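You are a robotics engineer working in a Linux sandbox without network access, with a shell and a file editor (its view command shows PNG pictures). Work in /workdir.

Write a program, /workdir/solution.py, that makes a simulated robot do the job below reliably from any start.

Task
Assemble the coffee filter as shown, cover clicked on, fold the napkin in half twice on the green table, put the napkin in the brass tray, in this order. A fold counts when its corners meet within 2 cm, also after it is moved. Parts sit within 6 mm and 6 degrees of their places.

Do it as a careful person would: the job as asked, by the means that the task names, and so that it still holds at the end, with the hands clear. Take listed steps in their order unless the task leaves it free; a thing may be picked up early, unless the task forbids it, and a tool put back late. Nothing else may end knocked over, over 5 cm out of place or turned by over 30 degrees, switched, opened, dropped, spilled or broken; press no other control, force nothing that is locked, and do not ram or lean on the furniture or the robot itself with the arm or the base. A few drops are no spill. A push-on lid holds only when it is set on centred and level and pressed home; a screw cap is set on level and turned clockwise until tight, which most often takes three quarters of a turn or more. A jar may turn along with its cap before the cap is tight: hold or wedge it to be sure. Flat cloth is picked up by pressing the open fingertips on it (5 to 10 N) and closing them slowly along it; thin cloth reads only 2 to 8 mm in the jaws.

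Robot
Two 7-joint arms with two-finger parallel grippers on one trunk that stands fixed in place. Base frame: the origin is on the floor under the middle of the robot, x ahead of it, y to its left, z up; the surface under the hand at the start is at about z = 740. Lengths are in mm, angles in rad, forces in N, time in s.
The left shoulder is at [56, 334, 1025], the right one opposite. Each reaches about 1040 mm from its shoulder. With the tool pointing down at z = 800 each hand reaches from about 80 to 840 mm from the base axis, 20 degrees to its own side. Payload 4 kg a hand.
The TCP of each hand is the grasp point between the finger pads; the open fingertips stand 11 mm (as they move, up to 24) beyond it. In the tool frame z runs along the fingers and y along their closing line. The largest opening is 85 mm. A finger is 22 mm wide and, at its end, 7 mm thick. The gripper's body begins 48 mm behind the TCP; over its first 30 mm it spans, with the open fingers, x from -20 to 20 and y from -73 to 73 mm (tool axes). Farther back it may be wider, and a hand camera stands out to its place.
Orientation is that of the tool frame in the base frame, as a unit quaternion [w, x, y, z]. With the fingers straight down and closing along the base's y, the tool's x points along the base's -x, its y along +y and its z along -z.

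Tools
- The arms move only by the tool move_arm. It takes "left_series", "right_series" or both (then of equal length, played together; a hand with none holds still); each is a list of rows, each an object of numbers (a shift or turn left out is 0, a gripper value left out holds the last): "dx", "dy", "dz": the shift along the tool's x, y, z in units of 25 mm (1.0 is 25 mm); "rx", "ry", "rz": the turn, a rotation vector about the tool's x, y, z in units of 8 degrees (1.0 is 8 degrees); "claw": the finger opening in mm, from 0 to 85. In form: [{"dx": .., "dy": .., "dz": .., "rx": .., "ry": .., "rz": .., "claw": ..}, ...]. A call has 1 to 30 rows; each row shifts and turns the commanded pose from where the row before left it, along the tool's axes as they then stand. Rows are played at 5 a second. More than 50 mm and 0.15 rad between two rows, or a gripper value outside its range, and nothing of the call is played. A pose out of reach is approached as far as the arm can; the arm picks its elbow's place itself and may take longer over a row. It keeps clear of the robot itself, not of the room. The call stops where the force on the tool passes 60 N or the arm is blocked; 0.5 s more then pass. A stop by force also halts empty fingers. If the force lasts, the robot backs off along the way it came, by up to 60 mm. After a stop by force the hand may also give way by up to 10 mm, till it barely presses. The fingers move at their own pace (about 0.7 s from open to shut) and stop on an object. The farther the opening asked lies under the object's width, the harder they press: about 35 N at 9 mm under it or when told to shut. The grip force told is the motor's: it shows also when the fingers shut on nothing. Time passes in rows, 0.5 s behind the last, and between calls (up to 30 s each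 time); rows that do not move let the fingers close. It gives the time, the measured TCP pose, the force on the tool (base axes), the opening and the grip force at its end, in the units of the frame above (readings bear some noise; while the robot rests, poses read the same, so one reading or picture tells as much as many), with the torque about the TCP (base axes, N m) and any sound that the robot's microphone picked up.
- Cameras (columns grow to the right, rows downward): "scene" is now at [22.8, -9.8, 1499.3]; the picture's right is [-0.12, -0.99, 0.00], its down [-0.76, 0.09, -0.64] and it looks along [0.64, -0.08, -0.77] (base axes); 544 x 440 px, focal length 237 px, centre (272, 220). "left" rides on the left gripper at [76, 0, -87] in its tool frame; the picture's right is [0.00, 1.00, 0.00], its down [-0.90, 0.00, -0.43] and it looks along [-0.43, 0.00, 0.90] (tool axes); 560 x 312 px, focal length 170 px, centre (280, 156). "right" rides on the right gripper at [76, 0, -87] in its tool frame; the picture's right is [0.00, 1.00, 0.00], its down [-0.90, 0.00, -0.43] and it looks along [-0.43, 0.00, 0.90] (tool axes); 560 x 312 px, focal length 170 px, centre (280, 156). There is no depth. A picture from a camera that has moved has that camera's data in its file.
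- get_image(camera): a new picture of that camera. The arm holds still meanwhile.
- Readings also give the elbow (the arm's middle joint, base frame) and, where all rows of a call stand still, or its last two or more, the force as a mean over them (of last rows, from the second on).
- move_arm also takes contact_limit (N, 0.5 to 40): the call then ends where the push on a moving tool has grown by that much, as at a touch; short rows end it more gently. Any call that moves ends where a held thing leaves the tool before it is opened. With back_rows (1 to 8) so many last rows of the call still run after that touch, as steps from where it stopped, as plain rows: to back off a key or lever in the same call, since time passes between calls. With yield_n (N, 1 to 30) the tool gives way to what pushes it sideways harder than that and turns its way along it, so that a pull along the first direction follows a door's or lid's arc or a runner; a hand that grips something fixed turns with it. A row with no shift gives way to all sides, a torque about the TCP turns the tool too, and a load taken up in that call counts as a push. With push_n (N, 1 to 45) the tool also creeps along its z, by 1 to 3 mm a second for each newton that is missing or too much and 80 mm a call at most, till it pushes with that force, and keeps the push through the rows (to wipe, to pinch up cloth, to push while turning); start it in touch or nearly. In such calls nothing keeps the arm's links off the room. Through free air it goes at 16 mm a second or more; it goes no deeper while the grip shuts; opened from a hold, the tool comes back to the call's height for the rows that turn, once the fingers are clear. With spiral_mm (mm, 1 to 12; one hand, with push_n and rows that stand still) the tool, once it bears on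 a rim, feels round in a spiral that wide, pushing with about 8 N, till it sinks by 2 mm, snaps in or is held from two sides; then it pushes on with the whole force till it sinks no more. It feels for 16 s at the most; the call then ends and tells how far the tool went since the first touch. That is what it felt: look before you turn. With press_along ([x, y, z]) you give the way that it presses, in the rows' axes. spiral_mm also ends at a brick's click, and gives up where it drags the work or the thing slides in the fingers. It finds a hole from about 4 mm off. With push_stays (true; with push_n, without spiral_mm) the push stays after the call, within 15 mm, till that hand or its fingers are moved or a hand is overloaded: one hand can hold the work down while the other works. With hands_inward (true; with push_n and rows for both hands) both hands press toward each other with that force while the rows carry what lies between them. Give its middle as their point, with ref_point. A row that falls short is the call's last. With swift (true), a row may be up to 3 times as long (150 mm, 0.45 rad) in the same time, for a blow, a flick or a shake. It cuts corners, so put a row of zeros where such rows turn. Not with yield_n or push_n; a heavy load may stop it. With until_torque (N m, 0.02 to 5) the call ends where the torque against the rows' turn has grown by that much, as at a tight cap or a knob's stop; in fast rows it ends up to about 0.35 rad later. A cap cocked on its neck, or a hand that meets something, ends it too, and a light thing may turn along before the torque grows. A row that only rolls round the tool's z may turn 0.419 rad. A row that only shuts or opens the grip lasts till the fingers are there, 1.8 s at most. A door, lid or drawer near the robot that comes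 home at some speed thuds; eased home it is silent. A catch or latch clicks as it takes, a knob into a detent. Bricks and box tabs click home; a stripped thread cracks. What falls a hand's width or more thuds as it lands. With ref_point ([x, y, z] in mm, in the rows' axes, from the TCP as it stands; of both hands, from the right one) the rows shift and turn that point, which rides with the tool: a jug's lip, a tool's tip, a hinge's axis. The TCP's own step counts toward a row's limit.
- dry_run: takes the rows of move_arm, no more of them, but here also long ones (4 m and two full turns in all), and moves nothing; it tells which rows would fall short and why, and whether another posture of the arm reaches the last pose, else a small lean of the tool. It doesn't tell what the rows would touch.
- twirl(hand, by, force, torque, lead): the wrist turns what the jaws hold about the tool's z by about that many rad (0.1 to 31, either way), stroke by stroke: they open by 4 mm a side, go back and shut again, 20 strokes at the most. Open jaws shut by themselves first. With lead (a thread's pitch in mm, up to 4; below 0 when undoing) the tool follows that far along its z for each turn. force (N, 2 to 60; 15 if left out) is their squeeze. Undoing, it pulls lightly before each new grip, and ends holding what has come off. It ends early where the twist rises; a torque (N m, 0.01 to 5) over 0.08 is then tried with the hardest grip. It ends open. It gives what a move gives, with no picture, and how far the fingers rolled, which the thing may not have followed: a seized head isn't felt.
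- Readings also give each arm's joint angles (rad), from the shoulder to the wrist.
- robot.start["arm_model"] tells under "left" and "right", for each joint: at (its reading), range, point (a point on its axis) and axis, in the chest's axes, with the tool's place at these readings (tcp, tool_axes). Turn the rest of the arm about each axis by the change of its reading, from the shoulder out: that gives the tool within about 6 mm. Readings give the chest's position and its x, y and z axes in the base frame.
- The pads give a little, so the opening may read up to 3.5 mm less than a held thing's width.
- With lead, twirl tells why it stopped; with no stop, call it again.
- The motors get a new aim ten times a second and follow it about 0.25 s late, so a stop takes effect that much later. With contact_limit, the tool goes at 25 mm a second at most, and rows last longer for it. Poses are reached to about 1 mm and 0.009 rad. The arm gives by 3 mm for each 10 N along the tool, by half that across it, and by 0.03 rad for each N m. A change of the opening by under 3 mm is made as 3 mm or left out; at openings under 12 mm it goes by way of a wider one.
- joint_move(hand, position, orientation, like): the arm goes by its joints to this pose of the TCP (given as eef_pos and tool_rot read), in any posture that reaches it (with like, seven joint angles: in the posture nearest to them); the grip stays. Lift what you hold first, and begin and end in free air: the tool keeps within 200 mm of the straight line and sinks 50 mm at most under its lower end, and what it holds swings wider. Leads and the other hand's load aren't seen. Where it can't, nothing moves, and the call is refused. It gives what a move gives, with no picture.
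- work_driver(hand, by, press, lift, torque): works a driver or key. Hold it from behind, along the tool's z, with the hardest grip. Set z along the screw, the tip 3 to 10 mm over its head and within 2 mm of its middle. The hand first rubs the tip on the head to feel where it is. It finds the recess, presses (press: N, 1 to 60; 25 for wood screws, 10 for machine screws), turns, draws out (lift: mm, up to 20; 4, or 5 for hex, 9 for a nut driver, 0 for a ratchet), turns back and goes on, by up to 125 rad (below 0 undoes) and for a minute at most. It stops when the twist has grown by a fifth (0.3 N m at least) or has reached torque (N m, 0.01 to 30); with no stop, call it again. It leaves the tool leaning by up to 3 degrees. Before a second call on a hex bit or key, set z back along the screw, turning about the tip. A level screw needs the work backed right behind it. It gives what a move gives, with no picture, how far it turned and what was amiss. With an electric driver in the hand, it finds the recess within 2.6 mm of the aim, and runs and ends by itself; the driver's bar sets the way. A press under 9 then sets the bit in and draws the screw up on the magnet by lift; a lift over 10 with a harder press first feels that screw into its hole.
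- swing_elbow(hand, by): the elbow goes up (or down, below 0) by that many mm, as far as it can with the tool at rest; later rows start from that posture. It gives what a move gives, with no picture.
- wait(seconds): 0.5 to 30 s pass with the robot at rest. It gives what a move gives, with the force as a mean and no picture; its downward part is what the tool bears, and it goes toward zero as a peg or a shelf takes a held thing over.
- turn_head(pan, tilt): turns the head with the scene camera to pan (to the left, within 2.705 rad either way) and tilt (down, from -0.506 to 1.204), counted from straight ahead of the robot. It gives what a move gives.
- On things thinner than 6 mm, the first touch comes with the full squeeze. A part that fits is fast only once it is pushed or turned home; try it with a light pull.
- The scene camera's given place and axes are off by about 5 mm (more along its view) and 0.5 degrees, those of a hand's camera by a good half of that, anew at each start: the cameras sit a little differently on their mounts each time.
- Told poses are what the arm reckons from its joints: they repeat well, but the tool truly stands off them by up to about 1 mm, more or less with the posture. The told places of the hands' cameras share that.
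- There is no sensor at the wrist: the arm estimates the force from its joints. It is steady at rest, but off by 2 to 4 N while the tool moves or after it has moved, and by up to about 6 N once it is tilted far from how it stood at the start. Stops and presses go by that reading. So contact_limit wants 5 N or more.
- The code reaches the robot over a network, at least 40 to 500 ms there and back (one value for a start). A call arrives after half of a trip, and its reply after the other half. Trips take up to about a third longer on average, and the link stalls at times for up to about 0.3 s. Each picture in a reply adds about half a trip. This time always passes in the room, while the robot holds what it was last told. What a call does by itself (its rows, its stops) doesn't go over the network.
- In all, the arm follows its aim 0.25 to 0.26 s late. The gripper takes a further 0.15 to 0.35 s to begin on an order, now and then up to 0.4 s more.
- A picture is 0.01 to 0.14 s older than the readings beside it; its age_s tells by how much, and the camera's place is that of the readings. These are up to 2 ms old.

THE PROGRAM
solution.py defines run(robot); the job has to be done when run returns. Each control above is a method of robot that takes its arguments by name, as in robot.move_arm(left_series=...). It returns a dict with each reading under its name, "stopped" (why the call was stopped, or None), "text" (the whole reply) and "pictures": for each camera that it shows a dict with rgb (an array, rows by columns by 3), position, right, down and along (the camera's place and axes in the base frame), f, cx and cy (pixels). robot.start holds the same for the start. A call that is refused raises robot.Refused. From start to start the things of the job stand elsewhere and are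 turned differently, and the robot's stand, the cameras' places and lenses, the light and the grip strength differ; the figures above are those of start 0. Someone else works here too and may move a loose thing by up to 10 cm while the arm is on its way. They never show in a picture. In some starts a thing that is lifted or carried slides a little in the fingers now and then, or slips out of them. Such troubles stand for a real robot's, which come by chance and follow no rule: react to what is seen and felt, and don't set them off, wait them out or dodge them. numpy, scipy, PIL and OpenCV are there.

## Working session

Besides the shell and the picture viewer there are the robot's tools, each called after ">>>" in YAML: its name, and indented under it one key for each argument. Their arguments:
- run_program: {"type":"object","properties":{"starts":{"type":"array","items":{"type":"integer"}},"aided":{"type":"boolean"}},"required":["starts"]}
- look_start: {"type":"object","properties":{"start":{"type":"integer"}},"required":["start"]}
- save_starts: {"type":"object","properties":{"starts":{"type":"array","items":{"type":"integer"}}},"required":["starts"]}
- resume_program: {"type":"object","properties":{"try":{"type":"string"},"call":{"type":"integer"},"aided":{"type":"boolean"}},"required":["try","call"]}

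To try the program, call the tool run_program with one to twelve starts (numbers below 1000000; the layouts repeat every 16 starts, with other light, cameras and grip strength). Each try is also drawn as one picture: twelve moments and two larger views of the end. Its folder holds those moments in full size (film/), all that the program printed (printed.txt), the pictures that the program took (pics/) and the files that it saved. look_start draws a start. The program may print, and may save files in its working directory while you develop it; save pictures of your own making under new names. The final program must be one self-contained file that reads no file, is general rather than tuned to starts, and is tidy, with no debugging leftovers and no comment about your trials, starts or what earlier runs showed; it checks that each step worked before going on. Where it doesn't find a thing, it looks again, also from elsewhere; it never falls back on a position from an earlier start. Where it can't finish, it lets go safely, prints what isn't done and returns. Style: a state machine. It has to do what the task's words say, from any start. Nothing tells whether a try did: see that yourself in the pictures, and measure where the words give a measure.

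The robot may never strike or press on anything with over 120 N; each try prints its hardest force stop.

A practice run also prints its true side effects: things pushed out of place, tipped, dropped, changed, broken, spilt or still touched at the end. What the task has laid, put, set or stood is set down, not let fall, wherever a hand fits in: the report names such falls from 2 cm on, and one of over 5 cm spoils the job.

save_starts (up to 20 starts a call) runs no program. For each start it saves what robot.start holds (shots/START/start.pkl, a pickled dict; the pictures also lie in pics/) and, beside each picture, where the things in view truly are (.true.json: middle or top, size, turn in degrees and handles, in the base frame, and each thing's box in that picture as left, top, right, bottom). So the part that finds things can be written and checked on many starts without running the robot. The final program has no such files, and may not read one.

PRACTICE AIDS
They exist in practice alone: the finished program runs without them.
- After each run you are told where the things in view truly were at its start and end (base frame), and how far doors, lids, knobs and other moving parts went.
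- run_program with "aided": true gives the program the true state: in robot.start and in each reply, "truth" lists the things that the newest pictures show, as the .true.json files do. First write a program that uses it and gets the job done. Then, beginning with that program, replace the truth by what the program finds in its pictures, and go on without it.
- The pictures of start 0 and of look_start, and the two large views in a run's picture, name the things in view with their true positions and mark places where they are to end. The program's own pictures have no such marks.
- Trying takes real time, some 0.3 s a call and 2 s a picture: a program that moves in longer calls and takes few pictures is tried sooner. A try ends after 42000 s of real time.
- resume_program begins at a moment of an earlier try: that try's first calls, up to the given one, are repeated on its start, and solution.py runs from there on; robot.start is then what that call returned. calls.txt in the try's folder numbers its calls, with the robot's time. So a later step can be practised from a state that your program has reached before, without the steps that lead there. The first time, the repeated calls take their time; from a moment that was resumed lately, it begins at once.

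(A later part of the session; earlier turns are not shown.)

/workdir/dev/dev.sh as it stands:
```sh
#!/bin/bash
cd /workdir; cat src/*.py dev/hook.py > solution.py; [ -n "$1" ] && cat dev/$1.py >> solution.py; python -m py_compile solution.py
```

```bash
cd /workdir && cat src/30_find.py src/35_cloth.py src/40_room.py src/50_job.py
```

```text
# ---------------------------------------------------------------- finding things

# radius and rim: size and height of the circle seen from above; step: the height of a lower edge, if there is one;
# grip: the TCP's height over the foot when it is held; width: at that grip; seat: the foot's height in the finished filter
Part = namedtuple('Part', 'name radius rim step height grip width seat')
SAUCER = Part('saucer', 43.5, 12, None, 12, None, None, 0)
POT = Part('pot', 26.7, 60, 49, 60, 48, 54, 3)
CHAMBER = Part('chamber', 26.4, 66, 8, 66, 52, 54, 55)
PLUNGER = Part('plunger', 23.2, 2.5, None, 32, 44, 12, 87)
COVER = Part('cover', 28.5, 9, None, 25, 38, 16, 113)
PARTS = (SAUCER, POT, CHAMBER, PLUNGER, COVER)


def ring(inner, outer, cell):
    size = int(outer / cell) + 1
    distance = cell * np.hypot(*np.mgrid[-size:size + 1, -size:size + 1])
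    kernel = ramp(distance, inner - cell / 2, inner + cell / 2) * ramp(distance, outer + cell / 2, outer - cell / 2)
    return (kernel / kernel.sum()).astype(np.float32)


def likeness(view, part, chart):
    """How much the colours at each place of a chart are those of this part, and how well that place is seen."""
    red, blue, light = np.moveaxis(view.sample(view.tints, chart.points), -1, 0)
    brass = ramp(blue, -0.3, -0.6) * ramp(red, 0.2, 0.35) * ramp(red, 1.0, 0.8)
    other = ramp(red, 0.06, 0.14)
    own = brass if part is SAUCER else other * ramp(red, 0.8, 0.6) * (1 - brass)

    def mean(image, inner, outer):
        return cv2.filter2D(np.float32(image), -1, ring(inner, outer, chart.cell), borderType=cv2.BORDER_REPLICATE)

    score = mean(own, 28 if part is SAUCER else -9, part.radius - 2) * mean(own, part.radius - 7, part.radius - 1)
    score *= ramp(mean(1 - (brass if part is SAUCER else other), part.radius + 2, part.radius + 7), 0.1, 0.85)
    if part is not SAUCER:
        dark = mean(ramp(light, -0.45, -0.9), -9, part.radius - 3)
        higher = view.sample(view.tints[..., 2], chart.points + (COVER.height - 3 - part.rim) * Z * (part is COVER))
        knob = ramp(mean(higher, 12, 20) - mean(higher, -9, 5), 0.25, 0.7)
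        score *= {CHAMBER: 0.2 + 0.8 * dark, COVER: 0.3 + 0.7 * knob}.get(part, 1 - 0.8 * dark)
    steepness = (view.place[2] - TABLE) / norm(chart.points - view.place)
    return score, ramp(mean(view.sample(view.clear, chart.points), -9, part.radius + 5), 0.9, 1) * steepness ** 3


def find_parts(views, parts, centre, half, taken=()):
    """Where these parts stand, away from the places taken; those that are not seen are left out."""
    offers = []
    for part in parts:
        chart = Chart(centre, half + part.radius, 3, part.rim)
        scores, weights = np.swapaxes([likeness(view, part, chart) for view in views], 0, 1)
        score = (scores * weights).sum(0) / (0.08 + weights.sum(0))
        for i, j in np.argwhere((score == ndimage.maximum_filter(score, 11)) & (score > 0.2)):
            rims = [fit_rim(view, chart.points[i, j], part.radius, 4)[1] if weight else 0
                    for view, weight in zip(views, weights[:, i, j])]
            offers.append((score[i, j] ** 0.5 * np.average(rims, weights=weights[:, i, j]), part, at(chart.points[i, j], 0)))
    found = {}
    for merit, part, place in sorted(offers, key=lambda offer: -offer[0]):
        if merit > 0.45 and part not in found and all(norm(place - other) > 48 for other in [*taken, *found.values()]):
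            found[part] = place
    find_parts.offers = offers
    return found


def rim_strength(view, centres, radius, axes=np.eye(3), arc=360):
    """How clearly an edge or a thin bright line runs along circles with these centres."""
    angles = np.radians(np.linspace(-arc / 2, arc / 2, 72, endpoint=False))
    spokes = np.outer(np.cos(angles), axes[:, 0]) + np.outer(np.sin(angles), axes[:, 1])
    pixel = norm(centres.reshape(-1, 3)[0] - view.place) / view.focal
    inner, on, outer = (view.sample(view.levels, centres[..., None, :] + (radius + k * pixel) * spokes)
                        for k in (-1.3, 0, 1.3))
    tint = np.abs((outer - inner)[..., 0] - (outer - inner)[..., 1])
    ridge = np.maximum(2 * on - inner - outer, 0)[..., 1]
    seen = view.sample(view.clear, centres[..., None, :] + radius * spokes)
    strength = np.tanh(2 * (np.abs(outer - inner)[..., 1] + 3 * tint + ridge))
    return (strength * seen).sum(-1) / np.maximum(seen.sum(-1), 30)


def fit_rim(view, centre, radius, span=6.0):
    """The centre of the level circle that the picture shows near this one, and how clear it is."""
    for cell in (span / 10, span / 40):
        centres = Chart(centre, 10 * cell, cell, centre[2] - TABLE).points
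        strength = rim_strength(view, centres, radius)
        centre = centres[np.unravel_index(np.argmax(strength), strength.shape)]
    return centre, strength.max()


def fit_held(view, part, foot, upright):
    """Where the held part's foot is and how far it has tipped (degrees), starting from the expected foot and axes."""
    best = np.zeros(3)
    fine = np.linspace(-1.6, 1.6, 9)
    for asides, ups, tips in ((np.arange(-12, 13, 1.5), np.arange(-33, 4, 1.5), np.arange(-16, 17, 4)), (fine, fine, 1.5 * fine[::2])):
        slides = best[:2] + np.stack(np.meshgrid(asides, ups), -1).reshape(-1, 2)
        found = []
        for tip in best[2] + tips:
            axes = turn(view.hand.R[:, 1], tip) @ upright
            rims = foot + slides @ upright[:, ::2].T + part.rim * upright[:, 2]
            strength = rim_strength(view, rims, part.radius, axes)
            if part.step:
                lower = rim_strength(view, rims + (part.step - part.rim) * axes[:, 2], part.radius + 0.5, axes, 150)
                strength = (2 * strength + lower) / 3
            merit = strength - 0.1 * np.tanh(norm(slides * [2, 1]) / 20) - 0.1 * np.tanh(abs(tip) / 12)
            k = np.argmax(merit)
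            found.append((merit[k], strength[k], *slides[k], tip))
        strength, *best = max(found)[1:]
    return np.array(best), strength


def edge_points(view, starts, way, length, inside):
    """Walking from each start along way: where the picture turns from one colour to the next, if it does."""
    steps = np.arange(0, length, 0.5)
    points = starts[:, None] + steps[:, None] * way
    found = []
    for line, tints, seen in zip(points, view.sample(view.tints, points), view.sample(view.clear, points)):
        ends = np.flatnonzero(~inside(tints))
        if len(ends) and 6 < ends[0] < len(steps) - 10 and seen[:ends[0] + 10].min() > 0.9:
            around = slice(max(ends[0] - 8, 0), ends[0] + 9)
            change = norm(np.gradient(tints[around] * [2, 1, 1], axis=0)) ** 2
            found.append(change @ line[around] / change.sum())
    return np.array(found).reshape(-1, 3)


def table_edge(views, x, ys):
    """The x of the table's near edge, looked for around x at these y."""
    starts = np.array([[x + 25, y, TABLE] for y in ys])
    points = np.concatenate([edge_points(view, starts, -X, 60, lambda tints: tints[:, 0] < 0.1) for view in views])
    return np.percentile(points[:, 0], 35) - 1 if len(points) >= 10 else None


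def napkin_and_edge(view):
    """The middle of the napkin and the x of the table's near edge, roughly."""
    chart = Chart([620, 0], 560, 4)
    cloth = cloth_mask(view, chart)
    if cloth.sum() * chart.cell ** 2 < 150 ** 2:
        return None
    green = (np.abs(view.sample(view.tints, chart.points, 1)[..., 0]) < 0.08).astype(np.uint8)
    top = largest((cv2.morphologyEx(green, cv2.MORPH_OPEN, disc(4)) > 0) | cloth)
    near = np.median(np.argmax(top, axis=0)[top.sum(0) > 15])
    return rectangle(cloth, chart)[0], chart.place([near, 0])[0]


def rectangle(mask, chart):
    """Middle, heading (within 45 degrees of x) and the two sides of the smallest rectangle around a mask."""
    if mask.sum() < 10:
        return None
    (x, y), sides, angle = cv2.minAreaRect(chart.points[mask][:, :2].astype(np.float32))
    quarters = int(np.round(angle / 90))
    return at([x, y], 0), angle - 90 * quarters, np.array(sides[::-1] if quarters % 2 else sides)


def find_tray(view, edge):
    """Middle and heading of the square that covers the most brass and the least table; a part of it may be hidden."""
    chart = Chart([edge + 250, -330], 400, 2, 14)
    red, blue, _ = np.moveaxis(view.sample(view.tints, chart.points, 0.2), -1, 0)
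    brass = (blue < -0.35) & (red > 0.15) & (chart.points[..., 0] > edge)
    evidence = np.float32(brass) - ((np.abs(red) < 0.1) & (blue > -0.2))
    middle, size = (len(evidence) - 1) / 2, int(TRAY / chart.cell) + 1
    options = []
    for angle in np.arange(-45, 45, 1.5):
        back = cv2.getRotationMatrix2D((middle, middle), angle, 1)
        score = cv2.blur(cv2.warpAffine(evidence, back, evidence.shape, flags=cv2.WARP_INVERSE_MAP), (size, size))
        row, column = np.argwhere(score > score.max() - 0.002).mean(0)
        options.append((score.max(), angle, *(back @ [column, row, 1])[::-1]))
    share, angle, *index = max(options)
    log('tray share', share)
    return (at(chart.place(index), 0), angle) if share > 0.3 else None


def cloth_outline(view, centre, half):
    """Points along the napkin's outline near centre, where it meets the green table."""
    chart = Chart(centre, half, 1, 2)
    cloth = cloth_mask(view, chart).astype(np.uint8)
    seen = view.sample(view.clear, chart.points) > 0.9
    green = (np.abs(view.sample(view.tints[..., 0], chart.points, 1)) < 0.13) & seen
    reach = disc(2 + norm(view.place - centre) / view.focal)
    green = cv2.morphologyEx(green.astype(np.uint8), cv2.MORPH_OPEN, disc(2))
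    return chart.points[(cloth > cv2.erode(cloth, disc(1))) & (cv2.dilate(green, reach) > 0) & seen]


def fit_corner(outline, guess, sides=(90, 90), span=25):
    """The napkin's corner near guess, whose x and y axes run along the two sides that meet there."""
    local = (outline - guess.p) @ guess.R
    lines = []
    for k, length in enumerate(sides):
        along, across = local[:, k], local[:, 1 - k]
        near = (along > 10) & (along < length) & (np.abs(across) < span)
        offsets, slopes = np.meshgrid(np.arange(-span, span, 0.5), np.linspace(-0.2, 0.2, 21))
        misses = across[near] - offsets[..., None] - slopes[..., None] * along[near]
        votes = (np.exp(-(misses / 2) ** 2).sum(-1) * (1 - 4 * slopes ** 2)).ravel()
        if votes.max() < 12:
            return None
        lines.append((offsets.flat[votes.argmax()], slopes.flat[votes.argmax()]))
    (y0, dy), (x0, dx) = lines
    x = (x0 + dx * y0) / (1 - dx * dy)
    return Pose(at(guess.p + guess.R @ [x, y0 + dy * x, 0], 0), guess.R @ turn(Z, np.degrees(dy - dx) / 2))


def pinch_point(outline, middle, outward):
    """The point on the open napkin's midline, a little inside the side that lies outward of middle."""
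    along, out = ((outline - middle) @ np.column_stack([np.cross(Z, outward), outward])).T
    side = out[(np.abs(along) < 12) & (np.abs(out - HALF) < 30)]
    if len(side) < 8:
        return None
    inside = np.median(side) - INSET
    ends = [along[(np.abs(out - inside) < 14) & (np.abs(along - end) < 30)] for end in (-HALF, HALF)]
    halves = [np.median(end) - np.sign(end[0]) * HALF for end in ends if len(end) >= 8]
    return at(middle + inside * outward + np.mean(halves) * np.cross(Z, outward), 0) if halves else None


def find_cloth(view, edge):
    """Middle, heading and sides of the rectangle that the napkin covers."""
    chart = Chart([edge + 230, 0], 620, 2, 2)
    cloth = cloth_mask(view, chart)
    return rectangle(cloth, chart) if cloth.sum() * chart.cell ** 2 > 100 ** 2 else None


# ---------------------------------------------------------------- reach and room

def reach_margin(hand, poses, turning=True):
    """By how much the poses keep off the arm's limits: stretched, folded up, the wrist's ends of bend and of turn."""
    margin = np.inf
    for pose in poses:
        wrist = pose.p - 310 * pose.R[:, 2] - SHOULDER[hand]
        stretch = norm(wrist)
        forearm = np.arccos(np.clip((stretch ** 2 + 314 ** 2 - 421 ** 2) / (2 * 314 * stretch), -1, 1))
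        bend = np.degrees(np.arccos(wrist @ pose.R[:, 2] / stretch) - forearm)
        swing = (heading(pose.R[:, 0]) + 180 - heading(wrist)) % 360
        margin = min(margin, stretch - 250, 725 - stretch, 3 * (114 - bend), 2 * (148 - abs(swing - 180)) if turning else np.inf)
    return margin


def within_reach(hand, pose):
    """The pose, drawn toward the shoulder as far as it takes to be easily reached."""
    wrist = pose.p - 310 * pose.R[:, 2] - SHOULDER[hand]
    excess = norm(wrist[:2]) - np.sqrt(max(695 ** 2 - wrist[2] ** 2, 0))
    return pose._replace(p=pose.p - max(excess, 0) * unit(flat(wrist)))


def hand_balls(claw):
    """Balls (x, y, z, radius in the tool's frame) that cover the gripper, its camera and the wrist."""
    half = [(0, claw / 2 + 4, tip_length(claw) - 9, 10), (0, claw / 2 + 9, -14, 13), (0, 0.3 * claw + 34, -40, 19),
            (0, 0.1 * claw + 42, -64, 23), (82, 28, -98, 23)]
    middle = [(0, 0, -80, 36), (0, 0, -125, 44), (0, 0, -185, 48), (0, 0, -250, 50), (82, 0, -98, 23), (50, 0, -125, 28)]
    return np.array(half + [(x, -y, z, r) for x, y, z, r in half] + middle)


class Room:
    """What stands on the table, as upright cylinders, and the leaflet at its back as a leaning wall."""

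    def __init__(self, edge):
        self.edge = edge
        self.things = {}

    def put(self, name, centres, radius, height):
        self.things[name] = [(centre[0], centre[1], radius, height) for centre in np.atleast_2d(centres)]

    def put_tray(self, centre, angle):
        along = np.linspace(-116, 116, 13)
        rim = [centre + turn(Z, angle + 90 * k) @ [116, s, 0] for k in range(4) for s in along]
        self.put('tray', rim, 8, 22)

    def gap(self, points, radii, ignore=()):
        """The least distance of these balls from the things on the table."""
        x, y, radius, height = np.array([c for name, each in self.things.items() if name not in ignore for c in each]
                                        + [(0, 0, 45, 900)]).T
        beside = np.hypot(points[:, :1] - x, points[:, 1:2] - y) - radius
        above = points[:, 2:] - TABLE - height
        apart = np.where((beside > 0) & (above > 0), np.hypot(beside, above), np.maximum(beside, above))
        return (apart.min(1) - radii).min()

    def clearance(self, poses, claw, ignore=(), load=()):
        balls = np.array([*hand_balls(claw), *load])
        points = np.concatenate([pose.p + balls[:, :3] @ pose.R.T for pose in poses])
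        radii = np.tile(balls[:, 3], len(poses))
        rise = points[:, 2] - TABLE
        back = max([self.edge + 415] + [x + radius + 8 for each in self.things.values() for x, y, radius, _ in each
                                        if abs(y - poses[-1].p[1]) < 60])
        wall = np.maximum(0.93 * (back + 0.35 * rise - points[:, 0]), rise - 270) - radii
        return min(self.gap(points, radii, ignore), wall.min())


# ---------------------------------------------------------------- the state machine

PARK = {'left': Pose(at([440, 560], 270), down(270), 85), 'right': Pose(at([430, -470], 270), down(270), 85)}
POSTURE = {'left': [-0.15, 0.38, 0.55, 1.55, -0.2, 1.26, -0.8], 'right': [-0.1, 0.25, 0.25, 1.7, -0.1, 1.2, 2.0]}  # when parked
HEAD_POSES = ((0.0, 1.05), (0.0, 0.85), (0.3, 0.95), (-0.3, 0.95))


class Bench:
    """What the states share: the arms, the cameras and what is known of the table."""

    def __init__(self, robot):
        self.robot = robot
        self.arms = Arms(robot)
        self.mounts = {}
        self.room = None
        self.napkin = None

    def look(self, camera):
        picture = self.robot.get_image(camera=camera)['pictures'][camera]
        hand = self.arms.pose(camera)._replace(claw=self.arms.opening(camera)) if camera in HANDS else None
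        return View(camera, picture, self.mounts.get(camera, np.zeros(6)), hand)

    def look_around(self, find, what):
        """What find makes of the scene camera's picture; the head turns elsewhere till it finds something."""
        for pan, tilt in HEAD_POSES:
            self.robot.turn_head(pan=pan, tilt=tilt)
            view = self.look('scene')
            found = find(view)
            if found is not None:
                return found, view
        raise Trouble(f'the {what} was not found')

    def go(self, hand, goal, lowest=105, load=(), ignore=()):
        """Take a hand to goal, over the things in between, at the lowest height that clears them."""
        arms = self.arms
        arms.resync(hand)
        start = arms.aim[hand]
        claw = max(arms.opening(hand), goal.claw or 0)
        options = []
        for level in TABLE + np.arange(lowest, 300, 15):
            up, over = (raised(pose, max(level - pose.p[2], 0)) for pose in (start, goal))
            way = arms.route(hand, over, 16, up)
            room = self.room.clearance(way[:-1], claw, ignore, load)
            options.append((min(room, 14) + 3 * min(reach_margin(hand, way, turning=False), 0) - level / 100, up, over))
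        _, up, over = max(options, key=lambda option: option[0])
        if up.p[2] > start.p[2] + 1:
            arms.move(**{hand: [up]})
        arms.travel(**{hand: over})
        if over.p[2] > goal.p[2] + 1:
            arms.move(**{hand: [goal]})

    def rise(self, hand, height):
        """Take a hand straight up to this height, if it is lower."""
        aim = self.arms.aim[hand]
        if aim.p[2] < TABLE + height - 1:
            self.arms.move(**{hand: [within_reach(hand, aim._replace(p=at(aim.p, height)))]})
        self.arms.resync(hand)

    def park(self, *hands):
        """Take the hands out of the way, with the elbows in their usual places."""
        for hand in hands:
            self.go(hand, PARK[hand])
            self.arms.take_posture(hand, POSTURE[hand])

    def survey(self):
        """Find the napkin and the table's edge, and calibrate the cameras on the napkin's pattern."""
        arms = self.arms
        for hand in HANDS:
            self.rise(hand, 200)
        arms.travel(**PARK)
        for hand in HANDS:
            arms.take_posture(hand, POSTURE[hand])
        (centre, edge), scene = self.look_around(napkin_and_edge, 'napkin')
        arms.travel(right=within_reach('right', Pose(at(centre - [40, 60, 0], 200), down(270))))
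        views = [scene, self.look('right')]
        for yaw, others in ((90, dict(right=PARK['right'])), (270, {})):
            arms.travel(left=within_reach('left', Pose(at(centre + [-50, 20, 0], 200), down(yaw))), **others)
            views.append(self.look('left'))
        self.mounts = calibrate(views, centre)
        edge = table_edge(views[1:], edge, centre[1] + np.arange(-400, 400, 10))
        log('calib', {k: np.round(v, 1).tolist() for k, v in self.mounts.items()})
        log('edge', edge, TRUTH['green table']['top'][0] - 352.5 if TRUTH else '')
        if edge is None:
            raise Trouble("the table's edge was not found")
        self.room, self.napkin = Room(edge), centre
        return self.take_stock
```

```bash
cd /workdir && cat src/60_filter.py; cat dev/sum.py dev/nap.sh dev/res.sh
```

```text
STACK = (POT, CHAMBER, PLUNGER, COVER)
BASE = {POT: SAUCER, CHAMBER: POT, PLUNGER: CHAMBER, COVER: CHAMBER}  # the part on whose rim each one is centred


def top_of(part):
    return part.seat + part.height


def grip_pose(part, foot, R, claw=None):
    """The hand's pose when it holds the part with its foot at this point."""
    return Pose(foot + (part.grip - 18 + 11 * abs(R[2, 0])) * Z - 18 * R[:, 2], R, claw)


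def look_pose(rim, R, claw=None):
    """The hand's pose for a close look at the circle with this centre."""
    return Pose(rim - R @ [45, 0, 78], R, claw)


def approach_width(part):
    return part.width + 24


class FilterStates(Bench):
    """The states that build the coffee filter on its saucer, all with the left hand."""

    def __init__(self, robot):
        super().__init__(robot)
        self.places = {}
        self.todo = list(STACK)
        self.held = self.tried = None
        self.tilt = 0
        self.foot_in_hand = None
        self.clicks_before = 0

    def built(self):
        return [SAUCER] + [part for part in STACK if part not in self.todo]

    def note_places(self, found):
        self.places.update(found)
        for part, place in self.places.items():
            self.room.put(part, place, part.radius + 1, part.height)
        for part in self.built()[1:]:
            self.room.put(part, self.places[SAUCER], part.radius + 1, top_of(part))

    def best_yaw(self, poses_for, claw, tilt, ignore, from_yaw=None):
        """The merit of the yaw at which the hand does these poses most safely, and that yaw."""
        if from_yaw is None:
            from_yaw = yaw_and_lean(self.arms.aim['left'].R)[0]
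        options = []
        for yaw in range(0, 360, 10):
            poses = poses_for(down(yaw, tilt))
            bearing = heading(poses[0].p - SHOULDER['left'])
            swing = abs((yaw - bearing) % 360 - (from_yaw - bearing) % 360)
            merit = min(self.room.clearance(poses, claw, ignore), 22) + 2 * min(reach_margin('left', poses), 12)
            options.append((merit - swing / 45, yaw))
        return max(options)

    def pick_poses(self, part, R):
        grip = grip_pose(part, self.places[part], R)
        return [look_pose(at(self.places[part], part.rim), R), raised(grip, 45), grip, raised(grip, 80)]

    def put_poses(self, part, R):
        over = grip_pose(part, at(self.places[SAUCER], max(top_of(BASE[part]) + 20, 48)), R)
        aside = over._replace(p=over.p - 62 * unit(flat(R[:, 0])))
        return [aside, over, grip_pose(part, at(self.places[SAUCER], part.seat), R), raised(over, 25)]

    def plan_grip(self, part):
        """The tilt for this part and the yaw at which to pick it up."""
        options, claw = [], approach_width(part)
        for tilt in (0, 6, -6, 12, -12, 18, -18, 24, -24):
            pick, yaw = self.best_yaw(lambda R: self.pick_poses(part, R), claw, tilt, [part])
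            put, _ = self.best_yaw(lambda R: self.put_poses(part, R), claw, tilt, [part, *self.built()], yaw)
            options.append((pick + put - abs(tilt), tilt, yaw))
            if options[0][0] > 80:
                break
        log('plan', part.name, max(options))
        return max(options)[1:]

    def look_at_stack(self, height):
        rim = at(self.places[SAUCER], height)
        _, yaw = self.best_yaw(lambda R: [look_pose(rim, R)], 85, 0, [])
        self.go('left', look_pose(rim, down(yaw)))
        return self.look('left')

    def seated(self, view, part):
        """Whether the picture shows this part at its place in the stack."""
        middle = self.places[SAUCER]
        if part is PLUNGER:  # it shows as a bright floor in the dark chamber
            floor = Chart(middle, 12, 2, part.seat + part.rim)
            log('floor', view.sample(view.tints[..., 2], floor.points).mean())
            return view.sample(view.tints[..., 2], floor.points).mean() > -1.1 and self.seated(view, CHAMBER)
        rim, strength = fit_rim(view, at(middle, part.seat + part.rim), part.radius)
        cmp('seated %.2f' % strength, part, rim)
        return strength > 0.75 and norm(rim[:2] - middle[:2]) < 5.5

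    def still_held(self, view):
        """How far the held part has sunk in the fingers; trouble if it has slid by more than a little."""
        if not self.held.step:  # on its short knob it cannot slide far without falling out
            return 0.0
        hand = view.hand
        front = unit(flat(hand.R[:, 0]))
        upright = np.column_stack([front, np.cross(Z, front), Z])
        (aside, up, tip), strength = fit_held(view, self.held, hand.p + hand.R @ self.foot_in_hand, upright)
        log('in hand', np.round([aside, up, tip, strength], 2)); held(self.held, hand)
        if strength < 0.55 or abs(aside) > 5 or up < -11 or abs(tip) > 5:
            raise Trouble(f'the {self.held.name} has slid in the fingers')
        return max(-up - 2, 0)

    def set_down(self):
        """Put a held part back where it stood, and open the hand."""
        arms, part = self.arms, self.held
        if part and arms.opening('left') > 3:
            R = arms.aim['left'].R
            rest = Pose(self.places[part] - R @ self.foot_in_hand, R)
            if norm(flat(rest.p - arms.aim['left'].p)) > 8:
                self.rise('left', top_of(BASE[part]) + part.grip + 20)
                self.go('left', raised(rest, 48), part.grip + 76, ignore=[part])
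            arms.move(left=[raised(rest, -3)], step=4, contact_limit=6)
        self.held = None
        arms.claw('left', min(arms.opening('left') + 14, 85))
        self.rise('left', 150)

    def take_stock(self):
        """Look over the table anew: where the saucer and the loose parts are, and how much of the filter stands."""
        self.set_down()
        self.rise('left', 215)
        middle = at([self.room.edge + 240, self.napkin[1] + 390], 0)
        views = []
        for dx, dy, yaw in ((-50, -110, 270), (-50, 90, 270), (50, 20, 90), (-100, -120, 90), (60, -60, 180)):
            self.arms.travel(left=within_reach('left', Pose(middle + [dx, dy, 240], down(yaw), 85)))
            views.append(self.look('left'))
            found = find_parts(views, [SAUCER, *self.todo], middle, 290)
            if len(views) > 1 and len(found) > len(self.todo):
                break
        for part in PARTS: cmp('survey', part, found.get(part))
        if SAUCER not in found:
            raise Trouble('the saucer was not found')
        self.note_places(found)
        while self.todo and self.todo[0] not in found:
            part = self.todo[0]
            view = self.look_at_stack(max(part.seat + part.rim, top_of(BASE[part])))
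            self.note_places({SAUCER: at(fit_rim(view, at(found[SAUCER], SAUCER.rim), SAUCER.radius)[0], 0)})
            if self.seated(view, part):
                self.todo.remove(part)
            elif part in self.places and self.tried == part:
                return self.lift_off
            else:
                raise Trouble(f'the {part.name} was not found')
        for part in self.todo:
            if part not in found:
                raise Trouble(f'the {part.name} was not found')
        self.note_places({})
        return self.fetch_part if self.todo else self.click_cover

    def grip(self, part, foot, R):
        """Come down over a part that has its foot at this point, grip it and lift it."""
        arms = self.arms
        pose = grip_pose(part, foot, R)
        arms.move(left=[raised(pose, 45)])
        if arms.move(left=[pose], step=5, contact_limit=10):
            raise Trouble(f'the hand met something at the {part.name}')
        arms.claw('left', 0, rows=1)
        if abs(arms.opening('left') - part.width + 0.5) > 3:
            raise Trouble(f'the {part.name} is not in the fingers')
        hand = arms.pose('left')
        self.held, self.foot_in_hand = part, hand.R.T @ (foot - hand.p) * [1, 0, 1]
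        self.clicks_before = arms.clicks
        arms.shift('left', 48 * Z, step=16)

    def lift_off(self):
        """Take a part that does not sit right off the stack again."""
        part, self.tried = self.tried, None
        foot = at(self.places[SAUCER], part.seat + 2)
        _, yaw = self.best_yaw(lambda R: self.put_poses(part, R), approach_width(part), 0, [part, *self.built()])
        self.go('left', raised(grip_pose(part, foot, down(yaw), approach_width(part)), 45))
        self.grip(part, foot, down(yaw))
        return self.take_stock

    def fetch_part(self):
        """Look at the next part from close by, grip it and lift it."""
        part = self.todo[0]
        self.tilt, yaw = self.plan_grip(part)
        R, expected = down(yaw, self.tilt), self.places[part]
        self.go('left', look_pose(at(expected, part.rim), R, approach_width(part)))
        view = self.look('left')
        found = find_parts([view], self.todo, expected, 40, [self.places[SAUCER]])
        cmp('near', part, found.get(part))
        if part not in found or norm(found[part] - expected) > 12:
            raise Trouble(f'the {part.name} is not where it was')
        rim, strength = fit_rim(view, at(found[part], part.rim), part.radius)
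        cmp('fit %.2f' % strength, part, rim)
        self.note_places({part: at(rim, 0)})
        self.grip(part, self.places[part], R)
        self.still_held(self.look('left'))
        return self.stack_part

    def stack_part(self):
        """Carry the held part to the stack, lower it into its place and let go."""
        arms, part, base = self.arms, self.held, BASE[self.held]
        _, yaw = self.best_yaw(lambda R: self.put_poses(part, R), approach_width(part), self.tilt, [part, *self.built()])
        R = down(yaw, self.tilt)
        up = R.T @ Z
        load = [(*(self.foot_in_hand + up * 10 + turn(up, a) @ Y * (part.radius - 10)), 11) for a in range(0, 360, 45)]
        self.go('left', self.put_poses(part, R)[0], part.grip + 45, load, [part])
        view = self.look('left')
        sunk = self.still_held(view)
        rim, strength = fit_rim(view, at(self.places[SAUCER], base.seat + base.rim), base.radius)
        cmp('base %.2f' % strength, base, rim)
        if strength < 0.85:
            self.todo = list(STACK[max(PARTS.index(base) - 1, 0):])
            raise Trouble(f'the {base.name} is not where it was')
        self.note_places({SAUCER: at(rim, 0)})

        def holding(height):
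            return Pose(at(rim, height + sunk) - R @ self.foot_in_hand, R)

        def height_over_seat():
            return arms.pose('left').p[2] - holding(part.seat).p[2]

        arms.move(left=[holding(top_of(base) + 20)])
        arms.settle('left', holding(top_of(base) + 14))
        self.tried = part
        if not arms.shift('left', (part.seat - top_of(base) - sunk - 21) * Z, step=2, contact_limit=7):
            raise Trouble(f'the {base.name} was not felt')
        log('over seat', height_over_seat())
        if height_over_seat() > 4.5:
            arms.move(left=[arms.aim['left']] * 3, push_n=9, spiral_mm=4, press_along=(R.T @ -Z).tolist())
            log('over seat', height_over_seat())
        if height_over_seat() > 5.5:
            raise Trouble(f'the {part.name} does not go into its place')
        self.held = None
        arms.claw('left', part.width + (6 if part is PLUNGER else 16))  # wider, the fingers would jam in the chamber
        arms.shift('left', 55 * Z)
        arms.resync('left')
        arms.move(left=[look_pose(at(rim, max(part.seat + part.rim, top_of(base))), R)])
        if not self.seated(self.look('left'), part):
            raise Trouble(f'the {part.name} is not seen in its place')
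        self.todo.remove(part)
        self.note_places({})
        return self.fetch_part if self.todo else self.click_cover

    def click_cover(self):
        """Press on the cover's knob with the shut fingertips, harder and harder, till the click is heard."""
        arms = self.arms
        knob = at(self.places[SAUCER], top_of(COVER))
        _, yaw = self.best_yaw(lambda R: [tip_pose(knob + 30 * Z, R), tip_pose(knob, R)], 0, 0, self.built())
        self.go('left', tip_pose(knob + 30 * Z, down(yaw), 0))
        arms.settle('left', tip_pose(knob + 10 * Z, down(yaw), 0))
        if not arms.shift('left', -17 * Z, step=2, contact_limit=7):
            raise Trouble("the cover's knob was not felt")
        log('knob', tip_of(arms.pose('left')) - knob)
        for push in (15, 25, 35, 45, 45):
            if arms.clicks == self.clicks_before:
                arms.move(left=[arms.aim['left']] * 8, push_n=push)
        if arms.clicks == self.clicks_before:
            arms.shift('left', -4 * Z, step=1, contact_limit=8)
        log('knob', tip_of(arms.pose('left')) - knob)
        arms.shift('left', 70 * Z)
        if arms.clicks == self.clicks_before:
            raise Trouble('the cover did not click')
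        if not self.seated(self.look_at_stack(top_of(COVER)), COVER):
            raise Trouble('the cover is not seen in its place')
        return self.find_napkin
"""python dev/sum.py RUNNO : one line a start"""
import glob, re, sys, numpy as np
for r in sorted(glob.glob(f'/workdir/runs/{sys.argv[1]}_*'), key=lambda r: int(r.split('start')[1])):
    L = open(r + '/log.txt').read().split('\n'); N = [l for l in L if l.startswith('NAP')]
    def C(l): return np.array([[int(x) for x in q.split()[-3:]] for q in re.split(r' spread| seen', re.split(r'\] |frame |END ', l)[-1])[0].split(' | ')])
    def pick(key, k=0):
        m = [l for l in N if re.search(key, l)]
        return m[k] if m and -len(m) <= k < len(m) else None
    f = lambda v: ','.join(str(int(x)) for x in v); out = [r.split('start')[1]] + [l[8:] for l in L if l.startswith('VARIANT')]
    if l := pick('turn_strip', -1): c = C(l); out += ['A', f((c[0] - c[3])[:2]), 'B', f((c[1] - c[2])[:2]), 'z', f(c[[0], 2])]
    if l := pick('grip_faces'): c = C(l); out += ['grip x', f(c[[0, 3], 0]), 'w', re.findall(r'([\d.]+)\]', l)[0]]
    if l := pick('double_strip.* w ', 1): c = C(l); out += ['hang', f(c[1] - c[2]), 'at', f(c[2] - c[3])]
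    if l := pick('double_strip.*frame'): c = C(l); out += ['wipe', f((c[1] - c[2])[:2]), 'g', ','.join(l.split('guess ')[1].split()[:2])]
    if l := pick('(draw|check)_pack.*frame'): c = C(l); out += ['fold', ' '.join(f(q[:2]) for q in c), 's' + l.split()[-1]]
    if (l := pick('grip_faces', -1)) and pick('grip_pack'): c = C(l); out += ['grip x', f(c[:, 0]), 'w', re.findall(r'([\d.]+)\]', l)[0]]
    if l := pick('END'): out += ['END', f(C(l).mean(0)[:2]), 's' + l.split('spread ')[1].split()[0]]
    print(*out, *['!' + l[6:40] for l in L if l.startswith('PRINT') and not re.match('PRINT (fetch|stack|take)', l)][:3])
#!/bin/bash
for r in "$@"; do echo == $r; grep -E "NAP|PRINT|plan (strip|pack|tray)" /workdir/runs/$r/log.txt | grep -v "PRINT [sf][te][at]" | sed -e 's/^NAP //; s/_napkin//; s/in seen frame/SF/; s/:[0-9]*//' | cut -c1-150 | tail -n +${FROM:-1}; done
#!/bin/bash
# dev/res.sh RUN STATE [python code run with job] : builds solution.py to resume at that state; prints the call number
cd /workdir; dev/dev.sh; f=$(ls runs/$1/state_*_$2.txt | head -1); python - "$f" "$3" <<'P'
import sys
open('solution.py', 'a').write('\nRESUME = %r\nAFTER = %r\n' % (open(sys.argv[1]).read(), sys.argv[2])); print(sys.argv[1])
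P
```

```bash
cd /workdir && dev/dev.sh x2 && time python dev/mock.py 063_start1 | tail -3; tail -5 /tmp/mock/log.txt | cut -c1-200
```

```text
NAP carry_pack:1405 w [85.0, 2] 36 121 1 | 26 -222 1 | 367 -239 1 | 377 104 1 spread 489
#162 move_arm 0.0 let_go:1325 carry_pack:1406  r [495.85, -563.78, 859.13] F[0.0, 0.0, 0.0] w16.0 g0.0
#163 move_arm 0.0 go:719 park:733  r [429.99, -470.01, 1010.0] F[0.0, 0.0, 0.0] w85.0 g0.0
#164 PIC scene carry_pack:1408 g:1508
NAP END -202 580 1 | -236 238 1 | 103 197 1 | 137 539 1 spread 489 top 2.0
real	0m8.275s
user	0m8.030s
sys	0m0.434s
```

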